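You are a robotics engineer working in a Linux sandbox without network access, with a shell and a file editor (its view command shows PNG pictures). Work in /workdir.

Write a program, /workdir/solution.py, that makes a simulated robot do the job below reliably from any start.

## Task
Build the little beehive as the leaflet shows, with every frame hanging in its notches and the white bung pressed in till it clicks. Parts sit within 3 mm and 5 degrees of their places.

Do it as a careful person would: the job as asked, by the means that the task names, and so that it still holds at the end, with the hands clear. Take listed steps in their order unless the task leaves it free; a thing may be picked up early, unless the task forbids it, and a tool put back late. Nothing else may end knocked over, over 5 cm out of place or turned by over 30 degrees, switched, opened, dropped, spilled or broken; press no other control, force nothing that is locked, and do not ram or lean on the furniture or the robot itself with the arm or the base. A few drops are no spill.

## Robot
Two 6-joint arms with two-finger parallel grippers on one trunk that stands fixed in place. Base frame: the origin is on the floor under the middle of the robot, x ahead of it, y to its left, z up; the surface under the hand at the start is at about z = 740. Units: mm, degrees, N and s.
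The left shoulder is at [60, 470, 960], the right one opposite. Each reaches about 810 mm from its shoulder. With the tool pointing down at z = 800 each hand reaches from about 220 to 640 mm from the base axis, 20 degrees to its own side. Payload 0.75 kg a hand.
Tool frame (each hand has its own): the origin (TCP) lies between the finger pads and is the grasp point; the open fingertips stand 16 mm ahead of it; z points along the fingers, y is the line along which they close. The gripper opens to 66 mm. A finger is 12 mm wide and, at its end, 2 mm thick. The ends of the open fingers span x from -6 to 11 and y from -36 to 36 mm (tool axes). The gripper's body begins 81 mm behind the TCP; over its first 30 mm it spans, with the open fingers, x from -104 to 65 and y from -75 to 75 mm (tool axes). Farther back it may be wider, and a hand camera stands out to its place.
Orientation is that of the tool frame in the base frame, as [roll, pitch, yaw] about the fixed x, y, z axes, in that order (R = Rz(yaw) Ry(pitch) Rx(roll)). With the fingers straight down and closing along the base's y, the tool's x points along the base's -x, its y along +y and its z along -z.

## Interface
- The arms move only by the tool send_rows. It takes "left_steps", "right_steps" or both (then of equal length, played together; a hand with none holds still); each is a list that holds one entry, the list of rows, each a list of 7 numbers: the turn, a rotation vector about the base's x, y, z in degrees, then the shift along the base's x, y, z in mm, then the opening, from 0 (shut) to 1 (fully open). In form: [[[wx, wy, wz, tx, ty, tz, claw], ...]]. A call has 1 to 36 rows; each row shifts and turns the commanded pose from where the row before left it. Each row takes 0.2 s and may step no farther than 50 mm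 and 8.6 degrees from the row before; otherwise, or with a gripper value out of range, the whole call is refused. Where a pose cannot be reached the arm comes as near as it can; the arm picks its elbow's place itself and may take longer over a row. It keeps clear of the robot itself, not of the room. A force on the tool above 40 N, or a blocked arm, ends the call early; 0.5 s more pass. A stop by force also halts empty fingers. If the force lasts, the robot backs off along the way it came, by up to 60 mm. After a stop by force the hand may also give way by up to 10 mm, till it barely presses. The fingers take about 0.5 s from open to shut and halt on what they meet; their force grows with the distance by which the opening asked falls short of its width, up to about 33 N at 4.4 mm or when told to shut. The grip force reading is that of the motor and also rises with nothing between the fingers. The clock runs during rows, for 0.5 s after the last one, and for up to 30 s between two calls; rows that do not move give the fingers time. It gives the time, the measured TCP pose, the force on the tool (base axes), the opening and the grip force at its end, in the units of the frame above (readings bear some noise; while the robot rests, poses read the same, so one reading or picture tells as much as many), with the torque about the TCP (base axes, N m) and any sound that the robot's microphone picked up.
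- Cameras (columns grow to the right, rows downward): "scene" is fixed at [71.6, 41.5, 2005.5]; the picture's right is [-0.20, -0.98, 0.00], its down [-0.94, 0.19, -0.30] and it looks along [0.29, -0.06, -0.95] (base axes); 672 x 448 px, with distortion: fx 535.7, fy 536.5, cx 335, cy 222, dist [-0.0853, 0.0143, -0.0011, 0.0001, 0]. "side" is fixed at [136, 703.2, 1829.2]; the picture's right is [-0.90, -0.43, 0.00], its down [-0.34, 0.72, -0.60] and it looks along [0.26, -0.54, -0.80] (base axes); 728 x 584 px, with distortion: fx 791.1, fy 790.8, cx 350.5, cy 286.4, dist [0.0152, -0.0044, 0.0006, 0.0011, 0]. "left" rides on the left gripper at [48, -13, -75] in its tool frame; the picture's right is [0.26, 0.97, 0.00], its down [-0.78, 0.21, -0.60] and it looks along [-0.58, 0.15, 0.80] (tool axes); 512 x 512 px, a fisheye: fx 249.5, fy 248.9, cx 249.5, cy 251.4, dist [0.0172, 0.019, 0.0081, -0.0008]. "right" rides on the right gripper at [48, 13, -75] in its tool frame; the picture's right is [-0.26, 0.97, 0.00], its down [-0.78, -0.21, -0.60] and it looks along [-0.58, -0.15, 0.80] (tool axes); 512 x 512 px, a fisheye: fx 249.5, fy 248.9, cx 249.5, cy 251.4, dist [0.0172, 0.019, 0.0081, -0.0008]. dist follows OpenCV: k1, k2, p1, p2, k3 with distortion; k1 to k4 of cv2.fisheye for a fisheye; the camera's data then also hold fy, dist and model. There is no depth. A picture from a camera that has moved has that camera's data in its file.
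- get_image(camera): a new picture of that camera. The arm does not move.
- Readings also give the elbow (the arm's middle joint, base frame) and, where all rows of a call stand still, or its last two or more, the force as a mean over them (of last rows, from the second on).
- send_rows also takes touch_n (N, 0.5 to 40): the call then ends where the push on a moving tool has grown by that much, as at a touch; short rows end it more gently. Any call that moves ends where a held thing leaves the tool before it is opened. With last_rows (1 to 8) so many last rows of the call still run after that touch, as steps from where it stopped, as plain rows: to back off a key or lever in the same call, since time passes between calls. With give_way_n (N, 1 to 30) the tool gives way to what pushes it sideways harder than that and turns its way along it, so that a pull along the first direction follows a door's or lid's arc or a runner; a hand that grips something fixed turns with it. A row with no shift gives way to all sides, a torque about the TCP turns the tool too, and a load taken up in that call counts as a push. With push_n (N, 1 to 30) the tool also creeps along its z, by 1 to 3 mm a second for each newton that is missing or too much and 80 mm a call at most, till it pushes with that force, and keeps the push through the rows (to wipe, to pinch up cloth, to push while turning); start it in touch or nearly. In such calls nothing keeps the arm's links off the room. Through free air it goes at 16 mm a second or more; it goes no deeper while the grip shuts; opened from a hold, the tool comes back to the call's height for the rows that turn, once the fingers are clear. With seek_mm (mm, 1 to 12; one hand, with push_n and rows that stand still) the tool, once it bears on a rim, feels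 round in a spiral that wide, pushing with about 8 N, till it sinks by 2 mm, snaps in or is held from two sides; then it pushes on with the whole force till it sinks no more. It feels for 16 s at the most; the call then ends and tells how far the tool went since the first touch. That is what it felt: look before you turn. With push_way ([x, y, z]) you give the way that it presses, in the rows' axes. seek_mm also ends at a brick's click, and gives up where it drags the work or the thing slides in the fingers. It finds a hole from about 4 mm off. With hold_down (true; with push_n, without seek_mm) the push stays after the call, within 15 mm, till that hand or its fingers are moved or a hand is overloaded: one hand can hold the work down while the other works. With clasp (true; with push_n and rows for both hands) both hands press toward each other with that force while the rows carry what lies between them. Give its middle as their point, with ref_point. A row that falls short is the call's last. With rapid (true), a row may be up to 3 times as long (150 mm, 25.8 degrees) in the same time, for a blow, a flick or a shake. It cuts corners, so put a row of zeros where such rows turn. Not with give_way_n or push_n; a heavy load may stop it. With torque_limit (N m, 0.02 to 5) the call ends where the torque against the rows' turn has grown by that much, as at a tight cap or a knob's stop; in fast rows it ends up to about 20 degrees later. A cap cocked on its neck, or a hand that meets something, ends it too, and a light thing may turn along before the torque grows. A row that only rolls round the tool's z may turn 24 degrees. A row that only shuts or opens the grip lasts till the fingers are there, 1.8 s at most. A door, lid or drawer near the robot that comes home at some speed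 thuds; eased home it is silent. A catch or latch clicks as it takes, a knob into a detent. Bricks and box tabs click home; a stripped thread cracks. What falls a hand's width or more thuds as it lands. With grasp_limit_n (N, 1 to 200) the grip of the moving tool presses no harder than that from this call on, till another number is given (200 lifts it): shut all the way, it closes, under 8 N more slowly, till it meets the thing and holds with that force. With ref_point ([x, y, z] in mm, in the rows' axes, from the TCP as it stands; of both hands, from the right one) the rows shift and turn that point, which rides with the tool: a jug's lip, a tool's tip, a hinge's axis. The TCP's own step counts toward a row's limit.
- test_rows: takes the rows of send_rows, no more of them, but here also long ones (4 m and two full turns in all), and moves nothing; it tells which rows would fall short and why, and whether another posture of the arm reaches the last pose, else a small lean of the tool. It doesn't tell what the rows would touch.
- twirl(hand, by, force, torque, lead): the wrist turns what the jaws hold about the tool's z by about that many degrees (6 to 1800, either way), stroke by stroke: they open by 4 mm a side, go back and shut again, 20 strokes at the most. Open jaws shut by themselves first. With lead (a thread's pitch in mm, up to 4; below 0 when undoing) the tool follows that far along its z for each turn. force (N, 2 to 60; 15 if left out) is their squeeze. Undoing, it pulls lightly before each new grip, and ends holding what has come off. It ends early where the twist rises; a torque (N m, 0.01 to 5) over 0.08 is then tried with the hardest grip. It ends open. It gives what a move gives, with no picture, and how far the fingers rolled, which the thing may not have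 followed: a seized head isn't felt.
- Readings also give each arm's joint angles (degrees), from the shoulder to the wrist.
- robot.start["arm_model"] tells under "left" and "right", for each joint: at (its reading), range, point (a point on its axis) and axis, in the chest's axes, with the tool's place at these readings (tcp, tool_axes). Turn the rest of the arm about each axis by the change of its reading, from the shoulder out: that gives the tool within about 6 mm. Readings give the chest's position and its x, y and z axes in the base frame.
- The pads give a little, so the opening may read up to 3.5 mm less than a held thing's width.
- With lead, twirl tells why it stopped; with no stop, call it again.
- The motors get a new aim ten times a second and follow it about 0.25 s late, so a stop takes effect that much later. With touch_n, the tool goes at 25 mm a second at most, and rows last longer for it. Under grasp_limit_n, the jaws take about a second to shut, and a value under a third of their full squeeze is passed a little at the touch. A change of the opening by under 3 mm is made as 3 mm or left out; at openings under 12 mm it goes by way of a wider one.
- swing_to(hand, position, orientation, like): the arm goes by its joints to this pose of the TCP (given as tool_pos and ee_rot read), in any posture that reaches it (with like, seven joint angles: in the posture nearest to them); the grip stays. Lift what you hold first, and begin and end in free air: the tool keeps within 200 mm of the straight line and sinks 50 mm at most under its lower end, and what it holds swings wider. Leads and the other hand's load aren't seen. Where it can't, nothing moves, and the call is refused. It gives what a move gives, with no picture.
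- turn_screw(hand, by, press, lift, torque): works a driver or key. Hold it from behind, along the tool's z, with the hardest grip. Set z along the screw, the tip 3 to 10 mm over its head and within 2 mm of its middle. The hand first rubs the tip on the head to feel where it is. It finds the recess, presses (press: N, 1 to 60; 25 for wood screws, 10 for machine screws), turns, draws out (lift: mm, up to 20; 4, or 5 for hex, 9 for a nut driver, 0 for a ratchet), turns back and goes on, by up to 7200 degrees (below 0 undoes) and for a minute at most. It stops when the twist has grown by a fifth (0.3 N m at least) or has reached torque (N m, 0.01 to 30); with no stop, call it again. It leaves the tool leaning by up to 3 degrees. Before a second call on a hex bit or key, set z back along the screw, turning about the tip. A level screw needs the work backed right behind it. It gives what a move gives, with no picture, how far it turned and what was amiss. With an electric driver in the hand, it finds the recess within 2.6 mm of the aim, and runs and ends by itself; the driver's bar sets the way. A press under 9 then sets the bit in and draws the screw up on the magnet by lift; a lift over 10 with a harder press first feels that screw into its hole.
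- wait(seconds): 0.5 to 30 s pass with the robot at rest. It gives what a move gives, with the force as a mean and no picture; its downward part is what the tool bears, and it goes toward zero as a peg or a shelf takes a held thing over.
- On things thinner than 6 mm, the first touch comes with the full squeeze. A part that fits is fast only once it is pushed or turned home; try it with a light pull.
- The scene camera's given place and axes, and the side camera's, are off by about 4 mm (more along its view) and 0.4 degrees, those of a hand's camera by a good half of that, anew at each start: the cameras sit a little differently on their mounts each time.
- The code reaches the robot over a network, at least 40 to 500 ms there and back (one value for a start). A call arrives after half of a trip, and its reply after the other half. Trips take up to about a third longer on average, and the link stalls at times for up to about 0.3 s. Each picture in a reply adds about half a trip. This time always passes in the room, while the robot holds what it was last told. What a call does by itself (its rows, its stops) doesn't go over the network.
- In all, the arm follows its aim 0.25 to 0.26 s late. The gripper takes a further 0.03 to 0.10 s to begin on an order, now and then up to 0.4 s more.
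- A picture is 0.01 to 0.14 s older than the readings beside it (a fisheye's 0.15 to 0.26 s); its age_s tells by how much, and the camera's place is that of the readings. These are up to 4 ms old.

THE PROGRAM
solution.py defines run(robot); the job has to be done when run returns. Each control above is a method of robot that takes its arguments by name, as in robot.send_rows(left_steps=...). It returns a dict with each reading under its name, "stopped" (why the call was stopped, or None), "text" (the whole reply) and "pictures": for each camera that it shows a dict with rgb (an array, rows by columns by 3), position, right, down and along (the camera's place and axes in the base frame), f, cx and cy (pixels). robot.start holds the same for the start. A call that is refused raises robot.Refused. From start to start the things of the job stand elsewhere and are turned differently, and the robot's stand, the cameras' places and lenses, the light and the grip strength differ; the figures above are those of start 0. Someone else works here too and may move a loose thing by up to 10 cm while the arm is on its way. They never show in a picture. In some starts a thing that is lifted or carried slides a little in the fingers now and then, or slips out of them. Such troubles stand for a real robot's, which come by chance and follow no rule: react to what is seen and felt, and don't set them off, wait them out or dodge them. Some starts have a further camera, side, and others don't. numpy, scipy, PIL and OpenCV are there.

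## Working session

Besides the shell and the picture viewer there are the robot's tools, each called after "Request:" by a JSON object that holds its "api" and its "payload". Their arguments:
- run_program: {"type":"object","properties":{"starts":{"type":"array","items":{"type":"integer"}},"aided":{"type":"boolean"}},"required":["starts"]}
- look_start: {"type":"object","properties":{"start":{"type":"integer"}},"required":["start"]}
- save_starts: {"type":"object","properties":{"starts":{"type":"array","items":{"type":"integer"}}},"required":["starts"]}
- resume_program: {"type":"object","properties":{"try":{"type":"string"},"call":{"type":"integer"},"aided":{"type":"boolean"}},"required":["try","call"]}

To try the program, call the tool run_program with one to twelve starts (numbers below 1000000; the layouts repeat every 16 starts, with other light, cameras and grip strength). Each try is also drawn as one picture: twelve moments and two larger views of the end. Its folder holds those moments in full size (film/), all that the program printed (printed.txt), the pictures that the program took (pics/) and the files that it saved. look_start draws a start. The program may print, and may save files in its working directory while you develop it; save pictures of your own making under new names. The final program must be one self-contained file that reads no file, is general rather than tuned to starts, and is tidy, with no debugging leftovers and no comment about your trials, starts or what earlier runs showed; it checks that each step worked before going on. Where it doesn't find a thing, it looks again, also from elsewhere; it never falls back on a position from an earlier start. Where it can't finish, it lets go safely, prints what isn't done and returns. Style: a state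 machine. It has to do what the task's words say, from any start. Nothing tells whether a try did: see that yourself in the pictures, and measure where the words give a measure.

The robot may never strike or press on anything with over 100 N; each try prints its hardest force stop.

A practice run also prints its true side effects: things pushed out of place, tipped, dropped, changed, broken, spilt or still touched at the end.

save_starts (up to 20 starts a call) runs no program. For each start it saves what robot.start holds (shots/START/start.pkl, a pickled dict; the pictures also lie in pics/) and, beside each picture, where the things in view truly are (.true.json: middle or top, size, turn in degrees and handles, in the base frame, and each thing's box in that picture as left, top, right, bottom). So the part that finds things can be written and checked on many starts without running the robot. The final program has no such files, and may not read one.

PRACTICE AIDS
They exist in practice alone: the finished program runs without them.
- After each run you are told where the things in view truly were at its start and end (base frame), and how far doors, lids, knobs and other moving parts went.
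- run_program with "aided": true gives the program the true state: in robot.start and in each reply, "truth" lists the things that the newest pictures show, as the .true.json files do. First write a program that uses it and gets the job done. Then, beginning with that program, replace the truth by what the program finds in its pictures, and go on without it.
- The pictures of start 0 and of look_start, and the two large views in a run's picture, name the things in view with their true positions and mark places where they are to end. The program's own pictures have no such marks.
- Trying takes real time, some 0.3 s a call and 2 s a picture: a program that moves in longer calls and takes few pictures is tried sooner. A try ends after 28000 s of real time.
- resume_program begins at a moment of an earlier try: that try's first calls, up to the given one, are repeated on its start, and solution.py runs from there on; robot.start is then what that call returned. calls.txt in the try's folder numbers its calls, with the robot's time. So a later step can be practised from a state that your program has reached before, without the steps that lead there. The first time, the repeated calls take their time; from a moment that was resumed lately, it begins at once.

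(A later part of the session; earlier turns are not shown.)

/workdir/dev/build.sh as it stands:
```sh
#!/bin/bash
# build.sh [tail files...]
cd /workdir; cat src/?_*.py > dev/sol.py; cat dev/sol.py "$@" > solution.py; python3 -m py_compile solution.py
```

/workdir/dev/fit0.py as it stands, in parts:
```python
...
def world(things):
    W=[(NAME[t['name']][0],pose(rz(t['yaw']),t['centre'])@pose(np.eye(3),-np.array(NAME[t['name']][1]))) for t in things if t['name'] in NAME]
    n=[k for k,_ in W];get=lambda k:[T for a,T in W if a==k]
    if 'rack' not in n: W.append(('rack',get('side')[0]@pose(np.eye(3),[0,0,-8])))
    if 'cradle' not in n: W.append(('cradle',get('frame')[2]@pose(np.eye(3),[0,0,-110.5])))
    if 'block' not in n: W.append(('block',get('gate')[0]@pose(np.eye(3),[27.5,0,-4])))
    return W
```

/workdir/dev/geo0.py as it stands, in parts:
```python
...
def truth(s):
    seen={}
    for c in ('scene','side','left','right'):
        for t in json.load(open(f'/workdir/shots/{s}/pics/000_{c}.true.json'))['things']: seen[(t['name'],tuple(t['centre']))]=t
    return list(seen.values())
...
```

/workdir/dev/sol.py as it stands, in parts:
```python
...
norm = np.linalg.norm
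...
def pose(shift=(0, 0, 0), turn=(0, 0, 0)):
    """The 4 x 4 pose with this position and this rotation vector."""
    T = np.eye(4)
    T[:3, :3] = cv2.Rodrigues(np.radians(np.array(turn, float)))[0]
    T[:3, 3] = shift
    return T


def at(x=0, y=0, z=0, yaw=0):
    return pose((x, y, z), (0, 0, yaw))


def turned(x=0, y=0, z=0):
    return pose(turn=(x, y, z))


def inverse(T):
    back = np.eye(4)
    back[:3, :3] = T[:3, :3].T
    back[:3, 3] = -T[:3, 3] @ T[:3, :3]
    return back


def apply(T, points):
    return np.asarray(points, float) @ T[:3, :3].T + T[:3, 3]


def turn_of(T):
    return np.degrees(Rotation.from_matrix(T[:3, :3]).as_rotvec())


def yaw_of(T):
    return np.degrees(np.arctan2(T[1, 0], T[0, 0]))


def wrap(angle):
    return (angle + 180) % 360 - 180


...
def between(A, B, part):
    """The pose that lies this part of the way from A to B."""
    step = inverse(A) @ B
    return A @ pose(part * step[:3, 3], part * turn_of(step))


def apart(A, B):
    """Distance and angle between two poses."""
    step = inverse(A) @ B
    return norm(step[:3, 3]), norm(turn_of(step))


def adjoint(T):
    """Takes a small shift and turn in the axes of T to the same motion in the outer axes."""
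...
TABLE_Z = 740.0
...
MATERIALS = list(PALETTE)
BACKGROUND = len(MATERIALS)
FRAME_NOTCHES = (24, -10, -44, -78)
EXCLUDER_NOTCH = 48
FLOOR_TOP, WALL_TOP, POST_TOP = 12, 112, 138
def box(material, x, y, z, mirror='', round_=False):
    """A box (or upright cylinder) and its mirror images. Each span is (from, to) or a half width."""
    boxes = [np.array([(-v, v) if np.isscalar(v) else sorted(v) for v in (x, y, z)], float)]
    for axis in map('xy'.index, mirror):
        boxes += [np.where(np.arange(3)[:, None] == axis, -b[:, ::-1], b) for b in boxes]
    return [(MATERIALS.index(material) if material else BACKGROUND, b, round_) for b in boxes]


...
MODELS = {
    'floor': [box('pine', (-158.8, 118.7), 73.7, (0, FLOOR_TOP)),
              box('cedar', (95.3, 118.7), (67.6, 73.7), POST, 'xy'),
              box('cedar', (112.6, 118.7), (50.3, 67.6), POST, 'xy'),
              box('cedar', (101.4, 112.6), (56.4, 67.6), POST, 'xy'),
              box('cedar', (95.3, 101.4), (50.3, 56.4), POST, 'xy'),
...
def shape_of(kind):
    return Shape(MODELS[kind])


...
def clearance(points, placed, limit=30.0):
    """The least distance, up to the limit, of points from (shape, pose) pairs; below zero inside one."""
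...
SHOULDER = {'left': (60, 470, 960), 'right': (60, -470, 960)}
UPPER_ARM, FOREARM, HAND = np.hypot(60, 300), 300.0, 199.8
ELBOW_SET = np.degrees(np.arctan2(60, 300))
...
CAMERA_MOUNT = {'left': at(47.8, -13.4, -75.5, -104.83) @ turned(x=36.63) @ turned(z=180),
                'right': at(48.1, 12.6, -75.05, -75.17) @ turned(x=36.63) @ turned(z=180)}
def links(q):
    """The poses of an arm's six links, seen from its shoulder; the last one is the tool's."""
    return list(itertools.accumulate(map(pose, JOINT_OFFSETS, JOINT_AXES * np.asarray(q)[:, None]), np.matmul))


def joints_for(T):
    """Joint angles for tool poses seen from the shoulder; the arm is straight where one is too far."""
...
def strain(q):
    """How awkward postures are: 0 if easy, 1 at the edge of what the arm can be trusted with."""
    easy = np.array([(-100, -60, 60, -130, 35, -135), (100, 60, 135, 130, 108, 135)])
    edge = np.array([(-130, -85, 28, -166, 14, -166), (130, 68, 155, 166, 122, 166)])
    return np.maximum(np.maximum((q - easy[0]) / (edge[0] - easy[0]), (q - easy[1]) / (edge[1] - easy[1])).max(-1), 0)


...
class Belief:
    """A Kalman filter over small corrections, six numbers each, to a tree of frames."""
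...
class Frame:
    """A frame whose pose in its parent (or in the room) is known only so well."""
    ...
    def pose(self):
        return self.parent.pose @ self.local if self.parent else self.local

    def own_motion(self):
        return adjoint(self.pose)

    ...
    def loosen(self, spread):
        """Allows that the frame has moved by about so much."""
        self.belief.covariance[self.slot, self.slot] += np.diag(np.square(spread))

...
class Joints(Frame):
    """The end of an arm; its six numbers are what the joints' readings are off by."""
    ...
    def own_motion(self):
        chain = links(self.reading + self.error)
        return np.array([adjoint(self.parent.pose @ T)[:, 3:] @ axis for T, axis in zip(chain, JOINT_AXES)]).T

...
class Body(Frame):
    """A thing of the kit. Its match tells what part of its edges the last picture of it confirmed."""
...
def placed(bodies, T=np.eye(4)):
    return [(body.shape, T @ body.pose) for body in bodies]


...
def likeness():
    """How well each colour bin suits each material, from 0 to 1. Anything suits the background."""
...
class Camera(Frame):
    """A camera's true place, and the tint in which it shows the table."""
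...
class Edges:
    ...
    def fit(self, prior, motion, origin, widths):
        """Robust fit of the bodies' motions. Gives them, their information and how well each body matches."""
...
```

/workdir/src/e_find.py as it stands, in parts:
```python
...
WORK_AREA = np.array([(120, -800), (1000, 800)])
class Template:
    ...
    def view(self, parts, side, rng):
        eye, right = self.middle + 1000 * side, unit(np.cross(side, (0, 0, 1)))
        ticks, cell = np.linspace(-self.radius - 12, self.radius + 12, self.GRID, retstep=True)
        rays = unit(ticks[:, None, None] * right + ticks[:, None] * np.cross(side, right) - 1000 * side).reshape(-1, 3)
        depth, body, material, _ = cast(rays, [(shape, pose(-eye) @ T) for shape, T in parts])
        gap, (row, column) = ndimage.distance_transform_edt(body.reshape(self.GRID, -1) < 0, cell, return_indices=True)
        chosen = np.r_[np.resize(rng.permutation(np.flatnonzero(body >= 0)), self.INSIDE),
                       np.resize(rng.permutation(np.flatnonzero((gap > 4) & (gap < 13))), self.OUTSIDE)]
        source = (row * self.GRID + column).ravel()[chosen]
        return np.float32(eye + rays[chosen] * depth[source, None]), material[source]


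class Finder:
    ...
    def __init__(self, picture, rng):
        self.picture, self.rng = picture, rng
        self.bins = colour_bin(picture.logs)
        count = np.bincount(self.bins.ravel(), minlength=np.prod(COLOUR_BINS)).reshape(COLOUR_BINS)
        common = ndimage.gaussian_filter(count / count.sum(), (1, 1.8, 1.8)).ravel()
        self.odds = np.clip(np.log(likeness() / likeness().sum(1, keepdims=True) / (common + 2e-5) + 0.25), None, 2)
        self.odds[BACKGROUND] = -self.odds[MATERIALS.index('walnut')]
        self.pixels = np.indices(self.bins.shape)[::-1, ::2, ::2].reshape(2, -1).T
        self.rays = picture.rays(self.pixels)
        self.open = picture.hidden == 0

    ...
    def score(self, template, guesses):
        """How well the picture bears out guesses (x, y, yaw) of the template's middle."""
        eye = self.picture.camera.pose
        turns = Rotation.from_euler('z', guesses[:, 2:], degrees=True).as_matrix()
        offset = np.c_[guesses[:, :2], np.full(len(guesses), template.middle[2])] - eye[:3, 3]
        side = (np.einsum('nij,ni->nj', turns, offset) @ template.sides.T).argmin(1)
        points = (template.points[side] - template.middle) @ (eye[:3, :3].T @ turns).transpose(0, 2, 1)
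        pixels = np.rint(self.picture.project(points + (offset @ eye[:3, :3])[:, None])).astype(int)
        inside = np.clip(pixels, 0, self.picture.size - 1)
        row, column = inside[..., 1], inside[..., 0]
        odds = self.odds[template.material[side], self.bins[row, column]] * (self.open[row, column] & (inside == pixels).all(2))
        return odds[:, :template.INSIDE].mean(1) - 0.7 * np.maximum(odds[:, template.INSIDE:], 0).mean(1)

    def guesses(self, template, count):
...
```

View /workdir/dev/a.png

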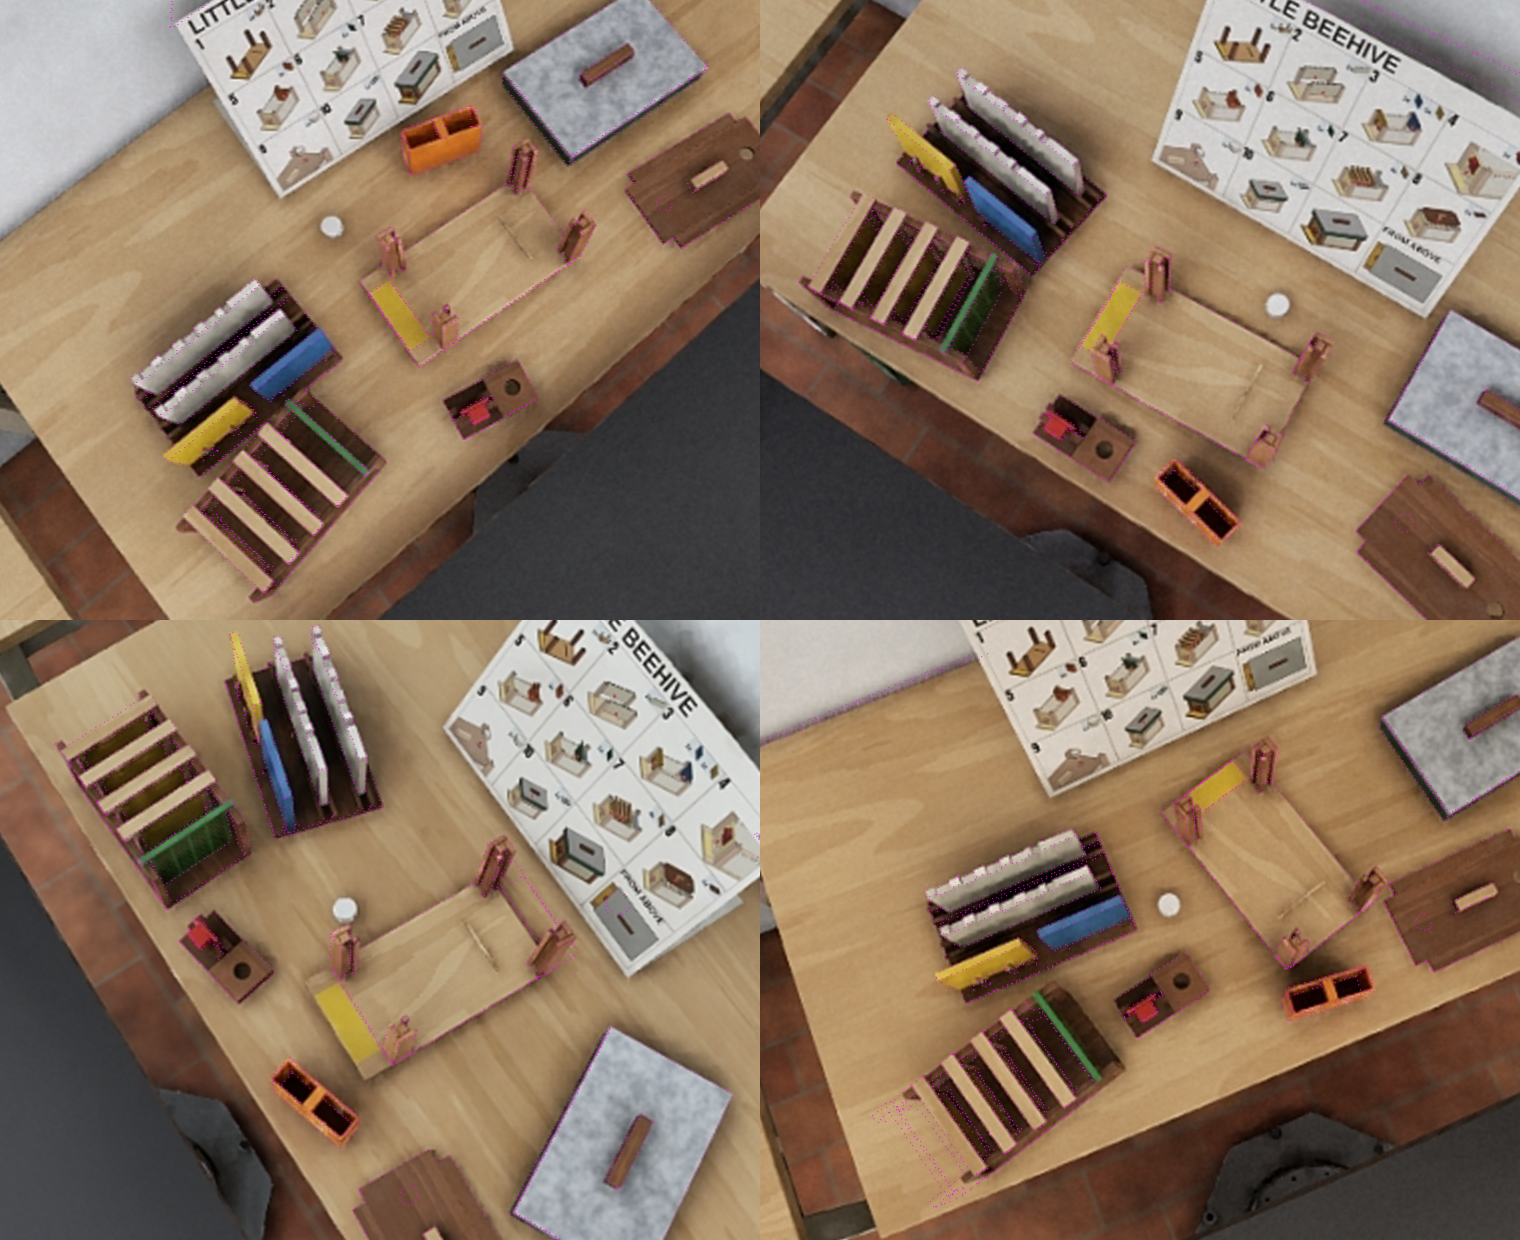

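```bash
cd /workdir/src; python3 - <<'E'
s=open('e_find.py').read()
s=s.replace('''        chosen = np.r_[np.resize(rng.permutation(np.flatnonzero(body >= 0)), self.INSIDE),
''','''        chance = (body >= 0) * (np.bincount(material, body >= 0)[material] + 10) ** -0.85     # rare colours tell most
        chosen = np.r_[rng.choice(len(rays), self.INSIDE, p=chance / chance.sum()),
''')
s=s.replace('''        self.odds[BACKGROUND] = -self.odds[MATERIALS.index('walnut')]
''','''        self.odds[BACKGROUND] = 2 * likeness()[MATERIALS.index('table')] ** 0.3 - 1
''')
s=s.replace('''        odds = self.odds[template.material[side], self.bins[row, column]] * (self.open[row, column] & (inside == pixels).all(2))
        return odds[:, :template.INSIDE].mean(1) - 0.7 * np.maximum(odds[:, template.INSIDE:], 0).mean(1)
''','''        bins, counts = self.bins[row, column], self.open[row, column] & (inside == pixels).all(2)
        own, table = self.odds[template.material[side], bins] * counts, self.odds[BACKGROUND, bins] * counts
        return own[:, :template.INSIDE].mean(1) + (0.7 * table - 0.5 * np.maximum(own, 0))[:, template.INSIDE:].mean(1)
''')
open('e_find.py','w').write(s)
E
cat > f_arm.py <<'E'


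# ---------------------------------------------------------------------------------------------------- arms

class Setback(Exception):
    """A step did not work as meant."""


FULL_OPENING = 66.0
FINGERTIP = np.array([3.4, 0, 15.7])
# Cuts through a finger: z, x from, x to, how far the inner face stands back, how far the outer one stands out.
FINGER_CUTS = np.array([(-73, -23, 22, 5, 29), (-51, -29, 28, 4, 26), (-34, -22, 19, 3, 23), (-16, -15, 15, 2, 16.5),
                        (0, -8, 11, 1, 8.5), (15.8, -2, 9, 0, 2)])
MODELS['hand'] = [box('robot', (-40, 24), 78, (-104, -73)), box('robot', (-40, 24), 45, (-230, -104)),
                  box('robot', (-116, -40), 23, (-138, -96)), box('robot', (24, 64), 24, (-92, -72)),
                  box('robot', 26, 32, (-73, -34)), box('robot', 16, 22, (-34, -8)), box('robot', (-6, 10), 12, (-8, 16))]


@functools.lru_cache(None)
def skin(kind, step=9):
    """Points all over a model, to test it against others."""
    shape, points = shape_of(kind), []
    for middle, half, is_round in zip(shape.middle, shape.half, shape.round):
        grid = np.array(list(itertools.product(*(np.linspace(-1, 1, int(2 * h / step) + 2) for h in half))))
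        grid = grid[abs(grid).max(1) == 1]
        if is_round:
            grid[:, :2] /= np.maximum(norm(grid[:, :2], axis=1, keepdims=True), 1)
        points.append(middle + half * grid)
    return np.vstack(points)


@functools.lru_cache(None)
def hand_skin(opening):
    """Points all over the gripper at this opening, in the tool's axes."""
    body = skin('hand', 16)
    points = list(body[body[:, 2] < -70])
    for z in np.r_[np.linspace(15.8, -10, 9), np.linspace(-16, -70, 9)]:
        low, high, inner, outer = (np.interp(z, FINGER_CUTS[:, 0], column) for column in FINGER_CUTS.T[1:])
        across = [(x, outer) for x in np.linspace(low, high, int((high - low) / 6) + 2)]
        across += itertools.product((low, high), np.linspace(inner, outer, int((outer - inner) / 6) + 2)[:-1])
        points += [(x, side * (opening / 2 + y), z) for x, y in across for side in (-1, 1)]
    return np.array(points)


def tool_pose(tip, yaw, tilt):
    """The tool with its fingertips here, pointing down and tilted toward the yaw, its camera underneath."""
    return at(*tip, yaw) @ turned(y=180 - tilt) @ pose(-FINGERTIP)


class Arm:
    """One arm. It is steered by joint angles, with the lead that each joint's friction asks for."""
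    WOBBLE = np.array([0.25, 0.25, 0.25, 0.08, 0.08, 0.08])

    def __init__(self, robot, belief, side):
        self.robot, self.side = robot, side
        self.shoulder = Frame(belief, None, pose(SHOULDER[side]), (6, 3, 2, 0.4, 0.4, 0.01))
        self.joints = Joints(belief, self.shoulder)
        self.tool = Frame(belief, self.joints, np.eye(4), self.WOBBLE)
        self.camera = Camera(belief, self.tool, CAMERA_MOUNT[side], (2.5, 2.5, 2.5, 0.25, 0.25, 0.25))
        self.opening, self.load = FULL_OPENING, None
        self.command, self.learnt, self.drift = None, np.zeros((2, 6)), np.zeros(6)
        self.note(robot.start)

    def note(self, reply):
        turn = Rotation.from_euler('xyz', reply[self.side + '_ee_rot'], degrees=True).as_rotvec(degrees=True)
        self.read(pose(reply[self.side + '_tool_pos'], turn))
        self.width, self.reply = reply[self.side + '_gripper_width'], reply

    def read(self, T):
        q = joints_for(inverse(pose(SHOULDER[self.side])) @ T)
        kept = np.exp(-abs(q - self.joints.reading).max() / 4)
        P, slot = self.tool.belief.covariance, self.tool.slot
        P[slot] *= kept
        P[:, slot] *= kept
        self.tool.local = between(np.eye(4), self.tool.local, kept)
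        self.tool.loosen(self.WOBBLE * np.sqrt(1 - kept ** 2))
        self.joints.read(q)

    def as_read(self, q):
        return pose(SHOULDER[self.side]) @ links(q)[-1]

    def pose_at(self, q):
        return self.shoulder.pose @ links(q + self.joints.error)[-1] @ self.tool.local

    def posture(self, T):
        """The readings at which the tool truly has these poses."""
        return joints_for(inverse(self.shoulder.pose) @ T @ inverse(self.tool.local)) - self.joints.error

    def leads(self, q):
        """How far the command must lie from the reading to turn each joint down (row 0) or up (row 1)."""
        elbow = UPPER_ARM * np.sin(np.radians(q[1] + ELBOW_SET))
        weight = 2.9 * elbow + 1.7 * FOREARM * np.sin(np.radians(q[1] + q[2]))
        return self.learnt + self.drift + np.array([(-0.14, -0.4 - 0.002 * weight, -0.85, -0.15, -0.27, -0.15),
                                                    (0.14, -0.1, 0, 0.15, 0.27, 0.15)])

    def swing(self, q):
        """Goes to a posture by the robot's own planner, which also sets the command afresh."""
        T = self.as_read(q)
        angles = Rotation.from_matrix(T[:3, :3]).as_euler('xyz', degrees=True)
        mirror = -1 if self.side == 'left' else 1
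        like = np.insert(q * (mirror, 1, 1, mirror, 1, mirror), 2, 0)
        self.note(self.robot.swing_to(hand=self.side, position=T[:3, 3].tolist(), orientation=angles.tolist(),
                                      like=like.tolist()))
        self.command = T

    def send(self, rows, **options):
        rows = [[*map(float, row), self.opening / FULL_OPENING] for row in rows]
        for first in range(0, len(rows), 36):
            self.note(self.robot.send_rows(**{self.side + '_steps': [rows[first:first + 36]]}, **options))
            if self.reply['stopped']:
                self.command = self.as_read(self.joints.reading)
                raise Setback(f"the {self.side} arm stopped: {self.reply['stopped']}")

    def follow(self, postures, step=45, free=True, **options):
        """Passes through postures, at most step mm a row. In free air it learns the joints' friction on the way."""
        start = here = self.joints.reading
        order = joints_for(inverse(pose(SHOULDER[self.side])) @ self.command)
        way, rows = np.zeros(6, int), []
        self.drift = self.drift * np.exp(-abs(postures[-1] - start).max() / 15)
        for q in postures:
            moves = abs(q - here) > 0.02
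            way, here = np.where(moves, np.sign(q - here), way), np.where(moves, q, here)
            down, up = self.leads(q)
            order = np.where(moves, q + np.where(way > 0, up, down), order)
            order[2] = max(order[2], 23)
            T = self.as_read(order)
            turn, shift = turn_of(T @ inverse(self.command)), (T - self.command)[:3, 3]
            count = int(max(norm(shift) / step, norm(turn) / 8.4)) + 1
            rows += [np.r_[turn, shift] / count] * count
            self.command = T
        self.send(rows + [np.zeros(6)], **options)
        if free:
            q = self.joints.reading
            used = np.array([way < 0, way > 0]) & ((q - start) * way > 0.04)
            surprise = used * np.clip(order - q - self.leads(q), -0.8, 0.8)
            self.learnt += 0.15 * surprise
            self.drift += 0.5 * surprise.sum(0)

    def line(self, *poses, start=None, spacing=15):
        """Postures along straight lines through true tool poses."""
        path = []
        for A, B in zip((self.tool.pose if start is None else start, *poses), poses):
            distance, angle = apart(A, B)
            path += [between(A, B, part) for part in np.linspace(0, 1, int((distance + 3 * angle) / spacing) + 2)[1:]]
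        return self.posture(np.array(path))

    def step_to(self, frame, goal, tolerance):
        """The posture that brings a pose riding with the tool near its goal, sparing the joints that stick most."""
        J = adjoint(inverse(frame)) @ self.joints.own_motion() / np.array(tolerance)[:, None]
        miss = inverse(frame) @ goal
        miss = np.r_[miss[:3, 3], turn_of(miss)] / tolerance
        return self.joints.reading + np.linalg.solve(J.T @ J + np.diag([0.05, 0.3, 0.3, 0.05, 0.05, 0.05]), J.T @ miss)

    def open_to(self, opening, **options):
        self.opening = float(np.clip(opening, 0, FULL_OPENING))
        self.send([np.zeros(6)] * 3, **options)
E
cat > g_grips.py <<'E'


# ---------------------------------------------------------------------------------------------------- seats and grips

class Seat:
    """A part's place in the hive: the poses that count, the height at which it meets its guides, the height
    from which it comes down and how far it may slide home by itself."""

    def __init__(self, kind, place, yaws, entry, above, slide):
        self.kind, self.poses = kind, [at(*place, yaw) for yaw in yaws]
        self.entry, self.above, self.slide = entry, above, slide

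    @functools.cached_property
    def hive(self):
        """What stands before this part goes in."""
        return [(shape_of('floor'), np.eye(4))] + [(shape_of(s.kind), s.poses[0]) for s in LEAFLET[:LEAFLET.index(self)]]


LEAFLET = [
    Seat('side wall', (0, 62, FLOOR_TOP), [0], 126, 140, 40),
    Seat('side wall', (0, -62, FLOOR_TOP), [0], 126, 140, 40),
    Seat('entrance wall', (-107, 0, FLOOR_TOP), [-90], 126, 140, 40),
    Seat('end wall', (107, 0, FLOOR_TOP), [-90, 90], 126, 140, 40),
    Seat('gate', (-114.7, 0, FLOOR_TOP), [-90], 36, 50, 12),
    Seat('feeder', (76.5, 0, FLOOR_TOP), [0, 180], 8, 140, 4),
    Seat('excluder', (EXCLUDER_NOTCH, 0, WALL_TOP), [0, 180], 8, 115, 4),
    *(Seat('frame', (x, 0, WALL_TOP), [0, 180], 8, 105, 4) for x in FRAME_NOTCHES),
    Seat('crown board', (0, 0, WALL_TOP), [0], 26, 45, 0),
    Seat('bung', (76, 0, WALL_TOP - 2), range(0, 360, 30), 8, 45, 4),
    Seat('roof', (0, 0, WALL_TOP), [0, 180], 26, 45, 0),
]

# Ridges to take a thing by: middle of the top, yaw, width, places along it, depth of the tips, depth per cos(tilt).
HANDLES = {
    'side wall': [((0, 0, 100), 0, 10, range(-75, 76, 15), 20, 12)],
    'end wall': [((0, 0, 100), 0, 10, range(-40, 41, 10), 12, 12)],
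    'entrance wall': [((0, 0, 100), 0, 10, range(-40, 41, 10), 12, 12)],
    'gate': [((0, -9, 51.5), 90, 24, [0], 10, 3)],
    'feeder': [((0, 0, 84), 0, 12.4, (-5, 0, 5), 10, 3), ((15.5, 0, 84), 90, 2.6, (-20, 20), 12, 3),
               ((-15.5, 0, 84), 90, 2.6, (-20, 20), 12, 3)],
    'excluder': [((0, 0, 0), 90, 8, range(-40, 41, 10), 9, 4)],
    'frame': [((0, 0, 0), 90, 18, range(-40, 41, 10), 8, 3)],
    'crown board': [((0, 0, 21.6), 0, 16, range(-20, 21, 10), 13, 0)],
    'bung': [((0, 0, 19.6), yaw, 30, [0], 9.5, 0) for yaw in range(0, 180, 30)],
    'roof': [((0, 0, 55), 0, 17, range(-20, 21, 5), 15.5, 0)],
    'floor': [((x, y, POST_TOP), yaw, 23.4, (-10, 0, 10), 20, 3) for x in (-107, 107) for y in (-62, 62) for yaw in (0, 90)],
}
WEIGHT = {'side wall': 1.0, 'end wall': 0.55, 'entrance wall': 0.55, 'feeder': 0.6, 'crown board': 1.0, 'roof': 3.0}
TILTS = (-20, 0, 10, 20, 30, 40, 50, 60, 68)


class Grip:
    """Where the tool is in a thing's axes while it holds the thing."""

    def __init__(self, tool, width, tilt, cost):
        self.tool, self.width, self.tilt, self.cost = tool, width, tilt, cost

    def room(self, T, obstacles, gap):
        """The gripper's clearance, opened by this gap, while the thing is at T."""
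        return clearance(apply(T @ self.tool, hand_skin(round(self.width + gap))), obstacles, 8)


@functools.lru_cache(None)
def grips_of(kind):
    grips = []
    for top, yaw, width, places, depth, more in HANDLES[kind]:
        for side, place, tilt in itertools.product((0, 180), places, TILTS):
            sin, cos = np.sin(np.radians(tilt)), np.cos(np.radians(tilt))
            tool = at(*top, yaw + side) @ tool_pose((place, 0, 5.5 * abs(sin) - depth - more * cos), 0, tilt)
            lever = 0 if kind == 'floor' else norm(apply(tool, FINGERTIP - (0, 0, 8))[:2]) * WEIGHT.get(kind, 0.4)
            grip = Grip(tool, width, tilt, (lever / 50) ** 2 + ((tilt - 15) / 55) ** 2)
            if grip.room(np.eye(4), [(shape_of(kind), np.eye(4))], 5) > 1:
                grips.append(grip)
    return grips


@functools.lru_cache(None)
def ways_into(seat):
    """(grip, the part's pose in the hive, the height at which the fingers let go, cost) for all that fit."""
    ways = []
    for grip, T in itertools.product(grips_of(seat.kind), seat.poses):
        for slide in np.unique(np.linspace(0, seat.slide, 5 if seat.slide > 10 else 2)):
            room = grip.room(at(z=slide) @ T, seat.hive, 4)
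            if room > 1:
                ways.append((grip, T, slide, grip.cost + 0.4 * slide / max(seat.slide, 1) + max(0, 4 - room) / 6))
                break
    return ways


def effort(q):
    """The cost of working in these postures."""
    awkward = strain(q)
    return np.where(awkward < 1, 2 * awkward ** 4, np.inf)
E
cat > h_plan.py <<'E'


# ---------------------------------------------------------------------------------------------------- placing the hive

HIVE_MIDDLE = at(x=-20)


def footprint(body):
    """The outline of a body on the table."""
    return cv2.convexHull(np.float32(apply(body.pose, body.shape.corners)[:, :2]))[:, 0]


class TableMap:
    """How far each spot of the table lies from some bodies, and from the end of what is known to be table."""
    CELL = 2.0

    def __init__(self, obstacles, known):
        free = np.zeros(np.int32(np.ptp(WORK_AREA, axis=0) / self.CELL)[::-1], np.uint8)
        cv2.fillConvexPoly(free, self.cells(known), 1)
        free = cv2.dilate(free, np.ones((25, 25)))
        for body in obstacles:
            cv2.fillConvexPoly(free, self.cells(footprint(body)), 0)
        self.distance = (ndimage.distance_transform_edt(free) - ndimage.distance_transform_edt(1 - free)) * self.CELL

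    def cells(self, spots):
        return np.int32(np.rint((np.clip(spots, WORK_AREA[0], WORK_AREA[1] - self.CELL) - WORK_AREA[0]) / self.CELL))

    def room(self, stands, half):
        """The clearance of a rectangle with these half sizes at each stand (x, y, yaw)."""
        grid = np.array(list(itertools.product(*(np.linspace(-h, h, int(h / 8) + 2) for h in half))))
        grid = grid[(abs(grid) == half).any(1) | (np.arange(len(grid)) % 3 == 0)]
        cos, sin = np.cos(np.radians(stands[:, 2])), np.sin(np.radians(stands[:, 2]))
        least = np.inf
        for x, y in grid:
            i, j = self.cells(stands[:, :2] + np.c_[cos * x - sin * y, sin * x + cos * y]).T
            least = np.minimum(least, self.distance[j, i])
        return least


class HiveRoutes:
    """All stands (x, y, yaw) of the hive's middle on a grid, and the cost of sliding it between them."""
    AXES = (np.arange(310, 721, 10.0), np.arange(-330, 201, 10.0), np.arange(-180, 180, 7.5))
    HALF = (139, 74)
    SHIFT_COST = 1.5

    def __init__(self, table, start):
        self.table, self.start = table, start
        axes = [axis + value - axis[abs(axis - value).argmin()] for axis, value in zip(self.AXES, start)]
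        stands = np.stack(np.meshgrid(*axes, indexing='ij'), -1)
        room = table.room(stands.reshape(-1, 3), self.HALF).reshape(stands.shape[:3])
        self.least = min(5, table.room(start[None], self.HALF)[0] - 1)
        free = room >= self.least
        self.stands, self.toll = stands[free], 1 + np.maximum(0, 16 - room[free]) ** 2 / 30
        self.here = norm(self.stands - start, axis=1).argmin()
        number = np.pad(np.where(free, np.cumsum(free).reshape(free.shape) - 1, -1), ((1, 1), (1, 1), (0, 0)),
                        constant_values=-1)
        joins = []
        for step in list(itertools.product((-1, 0, 1), repeat=3))[:13]:
            other = np.roll(number, step, (0, 1, 2))
            a, b = number[(number >= 0) & (other >= 0)], other[(number >= 0) & (other >= 0)]
            joins.append((norm(np.multiply(step, (0.04, 0.04, 0.1))) * (self.toll[a] + self.toll[b]) / 2, a, b))
        cost, a, b = map(np.concatenate, zip(*joins))
        self.graph = sparse.csr_matrix((np.r_[cost, cost], (np.r_[a, b], np.r_[b, a])), (len(self.stands), len(self.stands) + 1))

    def plan(self, costs):
        """The least total cost of steps with these costs by stand, and the stands on the way to the first step."""
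        ahead, count = 0, len(self.stands)
        for cost in reversed(costs):
            staying = ahead + np.minimum(cost, 50) + 0.01
            graph = sparse.vstack([self.graph, sparse.csr_matrix(np.r_[staying, 0])])
            moving, toward = csgraph.dijkstra(graph, indices=count, return_predecessors=True)
            ahead = np.minimum(staying, moving[:count] + self.SHIFT_COST)
        path = [self.here]
        while ahead[self.here] < staying[self.here] and toward[path[-1]] != count:
            path.append(toward[path[-1]])
        route = self.stands[path]
        route[:, 2] = np.unwrap(route[:, 2], period=360)
        return ahead[self.here], route


def stand_of(T):
    return np.r_[(T @ HIVE_MIDDLE)[:2, 3], yaw_of(T)]


def hive_at(stand):
    return at(*stand[:2], TABLE_Z, stand[2]) @ inverse(HIVE_MIDDLE)


class Reach:
    """What the best of some ways into a seat costs an arm, by the hive's distance and turn from its shoulder."""
    DISTANCES, TURNS = np.arange(380, 860, 10), np.arange(-180, 181, 5)
    HIVES = np.array([hive_at((d, 0, t)) for d, t in itertools.product(DISTANCES, TURNS)])

    def __init__(self, arm, seat, ways):
        self.arm = arm
        best = np.full(len(self.HIVES), 50.0)
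        for grip, T, slide, cost in ways:
            tool = np.round(at(z=-SHOULDER[arm.side][2]) @ T @ grip.tool, 6) + 0
            best = np.minimum(best, cost + self.efforts(tool.tobytes(), slide, seat.above))
        self.table = best.reshape(len(self.DISTANCES), -1)

    @staticmethod
    @functools.lru_cache(None)
    def efforts(tool, low, high):
        tool = np.frombuffer(tool).reshape(4, 4)
        return np.float32(np.maximum(*(effort(joints_for(Reach.HIVES @ (at(z=z) @ tool))) for z in (low, high))))

    def cost(self, stands, margin=6):
        x, y = (stands[:, :2] - self.arm.shoulder.pose[:2, 3]).T
        turn = wrap(stands[:, 2] - np.degrees(np.arctan2(y, x)))
        cells = [(np.hypot(x, y) + margin - self.DISTANCES[0]) / 10, (turn - self.TURNS[0]) / 5]
        return ndimage.map_coordinates(self.table, cells, order=1, cval=50)
E
cd ../dev; ./build.sh; cat > p1.py <<'E'
from sol import *
import time
for s in LEAFLET:
    t=time.time();W=ways_into(s);print(s.kind,len(grips_of(s.kind)),len(W),'%.1fs'%(time.time()-t),end=': ')
    for tilt in TILTS[1:]:
        w=[(norm(apply(g.tool,[0,0,-HAND])[:2]),sl,c) for g,T,sl,c in W if g.tilt==tilt]
        if w: print('t%d %.0f/%.0f/%.1f..%.0f/%.0f/%.1f'%(tilt,*min(w,key=lambda v:v[2]),*max(w)),end=' ')
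    print()
E
python3 p1.py
```

```text
side wall 162 140 0.3s: t0 3/0/0.1..78/30/2.6 t10 34/0/0.0..109/30/2.6 t20 71/0/0.0..146/40/2.8 t30 90/0/0.1..180/40/3.4 t40 106/0/0.5..196/40/2.3 t50 193/30/1.2..223/40/2.6 t60 215/40/1.6..230/40/2.1 
side wall 162 140 0.2s: t0 3/0/0.1..78/30/2.6 t10 34/0/0.0..109/30/2.6 t20 71/0/0.0..146/40/2.8 t30 90/0/0.1..180/40/3.4 t40 106/0/0.5..196/40/2.3 t50 193/30/1.2..223/40/2.6 t60 215/40/1.6..230/40/2.1 
entrance wall 160 142 0.3s: t0 3/0/0.1..43/40/1.1 t10 34/0/0.0..74/40/1.0 t20 71/0/0.0..101/30/0.5 t30 95/0/0.1..135/30/1.0 t40 136/20/0.4..166/40/0.8 t50 143/20/0.7..193/40/1.0 t60 195/40/1.1..215/40/1.4 t68 189/40/1.3..229/40/1.8 
end wall 160 284 0.5s: t0 3/0/0.1..43/40/1.1 t10 34/0/0.0..74/40/1.0 t20 71/0/0.0..101/30/0.5 t30 95/0/0.1..135/30/1.0 t40 136/20/0.4..166/40/0.8 t50 143/20/0.7..193/40/1.0 t60 195/40/1.1..215/40/1.4 t68 189/40/1.3..229/40/1.8 
gate 7 7 0.0s: t20 80/0/0.0..80/0/0.0 t30 114/0/0.1..114/0/0.1 t40 145/0/0.2..145/0/0.2 t50 172/0/0.4..172/0/0.4 t60 194/0/0.7..194/0/0.7 t68 208/0/0.9..208/0/0.9 
feeder 56 68 0.2s: t0 3/0/0.1..28/0/0.2 t10 34/0/0.0..56/0/0.1 t20 66/0/0.0..92/0/0.1 t30 100/0/0.1..126/0/0.2 t40 157/4/1.0..157/4/1.0 
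excluder 156 280 0.3s: t0 3/0/0.1..43/0/0.2 t10 34/0/0.0..74/0/0.1 t20 71/0/0.0..111/0/0.1 t30 105/0/0.1..145/0/0.5 t40 126/0/0.2..176/4/0.9 t50 153/0/0.4..203/4/1.4 t60 185/0/0.7..215/4/1.5 t68 209/4/1.7..209/4/1.7 
frame 156 252 0.4s: t0 3/0/0.3..43/0/0.4 t10 34/0/0.3..74/0/0.4 t20 71/0/0.4..111/0/0.5 t30 105/0/0.5..145/0/0.6 t40 126/4/0.8..176/4/0.9 t50 153/4/1.1..203/4/1.3 
frame 156 280 0.3s: t0 3/0/0.1..43/0/0.2 t10 34/0/0.0..74/0/0.1 t20 71/0/0.0..111/0/0.1 t30 105/0/0.1..145/0/0.3 t40 126/0/0.2..176/4/0.7 t50 153/0/0.6..203/4/1.2 t60 175/4/1.2..215/4/1.3 
frame 156 272 0.4s: t0 3/0/0.1..43/0/0.2 t10 34/0/0.0..74/0/0.1 t20 71/0/0.0..111/0/0.1 t30 105/0/0.1..145/0/0.3 t40 126/0/0.2..176/4/0.7 t50 153/0/0.6..203/4/1.2 t60 175/4/1.2..215/4/1.3 
frame 156 148 0.6s: t0 3/0/0.1..33/0/0.6 t10 34/0/0.0..64/4/0.6 t20 71/0/0.0..91/0/0.2 t30 105/0/0.1..115/0/0.3 t40 116/0/0.3..136/4/0.8 t50 143/4/1.3..143/4/1.3 
crown board 76 76 0.1s: t0 3/0/0.1..23/0/0.2 t10 34/0/0.0..54/0/0.2 t20 71/0/0.0..91/0/0.2 t30 105/0/0.1..125/0/0.3 t40 126/0/0.2..156/0/0.5 t50 153/0/0.4..183/0/0.7 t60 195/0/0.8..205/0/1.0 t68 219/0/1.6..219/0/1.6 
bung 108 1176 1.9s: t0 3/0/0.4..3/0/0.4 t10 34/0/0.3..34/0/0.3 t20 71/0/0.3..71/0/0.3 t30 105/0/0.4..105/0/0.4 t40 136/0/0.5..136/0/0.5 t50 163/0/0.7..163/4/0.8 t60 185/0/1.0..185/4/1.4 t68 199/0/1.2..199/0/1.2 
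roof 126 252 0.3s: t0 3/0/0.1..23/0/1.5 t10 34/0/0.0..54/0/1.7 t20 66/0/0.0..91/0/1.9 t30 100/0/0.1..125/0/2.1 t40 131/0/0.2..156/0/2.5 t50 158/0/0.4..183/0/2.9 
```

```bash
cd /workdir/dev; cat > p2.py <<'E'
from sol import *
import pickle,sys,time,multiprocessing as mp,glob
import fit0
KIND={'side':'side wall','end':'end wall','entrance':'entrance wall','crown':'crown board'}
def job(s):
    t0=time.time();B=Belief();rb=type('R',(),dict(start=pickle.load(open(f'../shots/{s}/start.pkl','rb'))));arms=[Arm(rb,B,h) for h in SHOULDER]
    bodies=[Body(B,KIND.get(k,k),None,T) for k,T in fit0.world(fit0.truth(s))];get=lambda k:[b for b in bodies if b.kind==k]
    hive=get('floor')[0];left=sorted(bodies,key=lambda b:b.pose[0,3] if b.kind=='side wall' else b.pose[1,3]);RE=[];PK=[]
    for seat in LEAFLET:
        part=[b for b in left if b.kind==seat.kind][0];left.remove(part);ob=placed([b for b in left if b is not hive]);re=[]
        for arm in arms:
            pc={}
            for g in grips_of(seat.kind):
                c=np.inf
                for lean in ((0,4,8) if 'wall' in seat.kind else (0,)):
                    T=part.pose@turned(x=lean);e=max(effort(arm.posture(T@at(z=z)@g.tool)) for z in (0,25))*.5+lean*.1
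                    if e<c and g.room(T,ob,12)>1.5: c=e
                pc[g]=c
            re.append(Reach(arm,seat,[(g,T,sl,c+pc[g]) for g,T,sl,c in ways_into(seat) if np.isfinite(pc[g])]))
        RE.append(re)
    known=cv2.convexHull(np.vstack([footprint(b) for b in bodies]))[:,0];out=f'{s}: start {stand_of(hive.pose).round()}'
    im=np.full((400,280,3),255,np.uint8);px=lambda p:np.int32(np.c_[(p[:,0]-220)/2,(330-p[:,1])/2])
    for b in bodies: cv2.polylines(im,[px(footprint(b))],True,(0,0,0))
    for skip in ((),('feeder','bung')):
        tm=TableMap([b for b in bodies if b.kind in ('rack','cradle','block','roof','crown board','feeder','bung') and b.kind not in skip],known)
        R=HiveRoutes(tm,stand_of(hive.pose));C=[np.array([r.cost(R.stands) for r in re]) for re in RE];out+='\n   '
        for k in range(len(C)):
            tot,route=R.plan([c.min(0) for c in C[k:]])
            if k==0: out+='tot %.0f'%tot
            if len(route)>1:
                d=R.stands-route[-1];d[:,2]=wrap(d[:,2]);R.here=norm(d,axis=1).argmin();out+=' ->(%.0f,%.0f,%.0f)'%tuple(route[-1])
                if skip: cv2.polylines(im,[px(cv2.convexHull(np.float32(apply(hive_at(route[-1]),hive.shape.corners)[:,:2]))[:,0])],True,(255-k*18,0,k*18))
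            c=C[k][:,R.here];out+=' %s%s%.0f'%(LEAFLET[k].kind[:2],'LR'[c.argmin()],c.min())
    return out+' %.0fs'%(time.time()-t0),im
R=mp.Pool(2).map(job,range(16),1)
for r in R: print(r[0])
cv2.imwrite('a.png',np.vstack([np.hstack([r[1] for r in (R+R)[i:i+6]]) for i in (0,6,12)]))
E
export OMP_NUM_THREADS=1 OPENBLAS_NUM_THREADS=1; time python3 p2.py
```

```text
0: start [ 544. -142. -170.]
   tot 98 ->(594,-82,-80) siL50 siL2 ->(524,-102,-125) enL2 ->(534,-92,-140) enL1 ->(594,-82,-80) gaL1 ->(524,-92,-132) feR0 exL1 frL1 frL1 frL1 frL25 crR0 buR0 roR0
   tot 12 ->(524,-42,-28) siL1 siL2 ->(434,-82,32) enL0 enL1 gaR0 feR0 exL0 frL1 frL0 frL0 frL0 crR0 buR0 roR0 14s
1: start [559. -46. -83.]
   tot 61 ->(559,4,-68) siL2 ->(509,24,-106) siL1 enL0 enL1 gaL0 feR0 exL0 frL1 frL0 frL0 frL0 crR0 buR0 roL50
   tot 61 ->(559,4,-68) siL2 ->(509,24,-106) siL1 enL0 enL1 gaL0 feR0 exL0 frL1 frL0 frL0 frL0 crR0 buR0 roL50 13s
2: start [ 566. -108.  -90.]
   tot 68 ->(576,-108,-30) siL2 ->(536,-58,-90) siL1 enL1 enR2 gaL0 ->(516,-68,-128) feR0 exL1 frL1 frL0 frL0 frL1 crR0 buR0 roL50
   tot 63 ->(456,-68,-82) siL2 siL1 enL0 enR2 gaL0 feR0 ->(486,-68,-112) exL1 frL1 frL0 frL0 frL1 crR0 buR0 roL50 4s
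3: start [489. -54. -85.]
   tot 7 siL2 ->(449,-4,-115) siL0 enL0 enL1 gaL0 feR0 exL0 frL0 frL0 frL0 frL0 crR0 buR0 roR0
   tot 6 siL2 ->(439,-4,-115) siL0 enL0 enL1 gaL0 feR0 exL0 frL0 frL0 frL0 frL0 crR0 buR0 roR0 4s
4: start [453. -60. -96.]
   tot 5 ->(413,20,-104) siL1 siL0 enL0 enL1 gaL0 feR0 exL0 frL0 frL0 frL0 frL0 crR0 buL1 roR0
   tot 5 ->(413,20,-104) siL1 siL0 enL0 enL1 gaL0 feR0 exL0 frL0 frL0 frL0 frL0 crR0 buL1 roR0 4s
5: start [540. -48.   2.]
   tot 10 siL1 ->(470,-28,-110) siL1 enL0 enL2 gaL0 feR0 exL0 frL1 frL0 frL0 frL0 crR0 buR0 roR0
   tot 9 siL1 ->(470,-28,-110) siL1 enL0 enL2 gaL0 feR0 exL0 frL1 frL0 frL0 frL0 crR0 buR0 roR0 6s
6: start [ 529.   -8. -120.]
   tot 7 ->(469,22,-82) siL1 ->(479,72,-120) siL0 enL0 enL0 gaL0 feR0 exL0 frL0 frL0 frL0 frL0 crR0 buR0 roR0
   tot 7 ->(469,22,-82) siL1 ->(469,52,-120) siL0 enL0 enL0 gaL0 feR0 exL0 frL0 frL0 frL0 frL0 crR0 buR0 roR0 4s
7: start [ 595. -111. -165.]
   tot 124 ->(565,-61,0) siL2 siL50 enL1 ->(575,-91,38) enL2 ->(585,-121,-38) gaL0 ->(575,-81,-150) feR0 exL1 frL1 frL1 frL2 frL50 crR0 buR1 roR0
   tot 66 ->(495,-51,15) siL2 siL50 enL0 enL2 ->(505,-91,-22) gaL0 feR0 ->(495,-61,30) exL0 frL1 frL0 frL0 frL1 crR0 buL1 roR0 4s
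8: start [538.  -3. -90.]
   tot 9 ->(548,47,-60) siL1 ->(518,57,-105) siL0 enL0 enL1 gaL0 feR0 exL0 frL1 frL0 frL0 frL0 crR0 buL1 roR0
   tot 9 ->(548,47,-60) siL1 ->(508,37,-105) siL0 enL0 enL1 gaL0 feR0 exL0 frL1 frL0 frL0 frL0 crR0 buL1 roR0 4s
9: start [ 537.  -11. -123.]
   tot 8 ->(477,29,-78) siL1 siL0 enL0 ->(497,29,-108) enL1 gaL0 feR0 exL0 frL1 frL0 frL0 frL0 crR0 buR0 roR0
   tot 7 ->(477,29,-78) siL1 ->(467,39,-116) siL0 enL0 enL0 gaL0 feR0 exL0 frL0 frL0 frL0 frL0 crR0 buR0 roR0 4s
10: start [ 565.    0. -112.]
   tot 7 ->(475,60,-104) siL2 siL0 enL0 enL1 gaL0 feR0 exL0 frL0 frL0 frL0 frL0 crR0 buR0 roR0
   tot 7 ->(475,60,-104) siL2 siL0 enL0 enL1 gaL0 feR0 exL0 frL0 frL0 frL0 frL0 crR0 buR0 roR0 4s
11: start [539. -76. -88.]
   tot 16 ->(519,-26,-80) siL2 siL1 enL0 ->(529,-36,-126) enL1 ->(509,-36,-96) gaL0 ->(519,-36,-126) feR0 exL0 frL1 frL0 frL0 frL1 crR0 buR0 roR0
   tot 15 ->(519,-26,-80) siL2 siL1 enL0 ->(429,-126,17) enL1 gaR0 feR0 exL1 frL1 frL0 frL1 frL1 crR0 buR0 roR0 4s
12: start [ 563. -114.  -95.]
   tot 168 ->(543,-64,-65) siL2 ->(533,-54,-88) siL2 enL1 enL50 gaL0 ->(573,-64,-110) feR0 exL50 frL50 frL1 frL1 ->(543,-54,-95) frL2 crR0 buR0 roR0
   tot 14 ->(443,-34,-80) siL1 siL1 enL0 ->(513,-64,-132) enL1 ->(463,-44,-102) gaL0 feR0 exL1 frL1 frL0 frL0 frL0 crR0 buR0 roR0 4s
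13: start [477. -13. -87.]
   tot 5 ->(447,67,-94) siL1 siL0 enL0 enL1 gaL0 feR0 exL0 frL0 frL0 frL0 frL0 crR0 buR0 roR0
   tot 5 ->(437,57,-94) siL1 siL0 enL0 enL1 gaL0 feR0 exL0 frL0 frL0 frL0 frL0 crR0 buR0 roR0 5s
14: start [567. -21.  88.]
   tot 107 ->(507,39,58) siL0 siL50 enL0 enL0 gaL50 feL0 exL0 frL0 frL0 frL0 frL1 crR0 buL1 roR0
   tot 15 ->(427,-81,-17) siL1 siL2 enL0 ->(437,-71,20) enL1 ->(417,-71,-2) gaL0 feR0 exL1 frL1 frL1 frL0 frL0 crR0 buR0 roR0 3s
15: start [537. -51.  -3.]
   tot 17 ->(467,-51,-48) siL1 siL2 ->(487,-41,20) enL0 enL1 ->(507,-61,-26) gaL0 feR0 ->(477,-31,12) exL0 frL1 frL0 frL0 frL0 crR0 buR1 roR0
   tot 7 siL1 ->(457,49,-116) siL1 enL0 enL0 gaL0 feR0 exL0 frL0 frL0 frL0 frL0 crR0 buL0 roR0 5s
real	0m45.545s
user	1m24.883s
sys	0m0.518s
```

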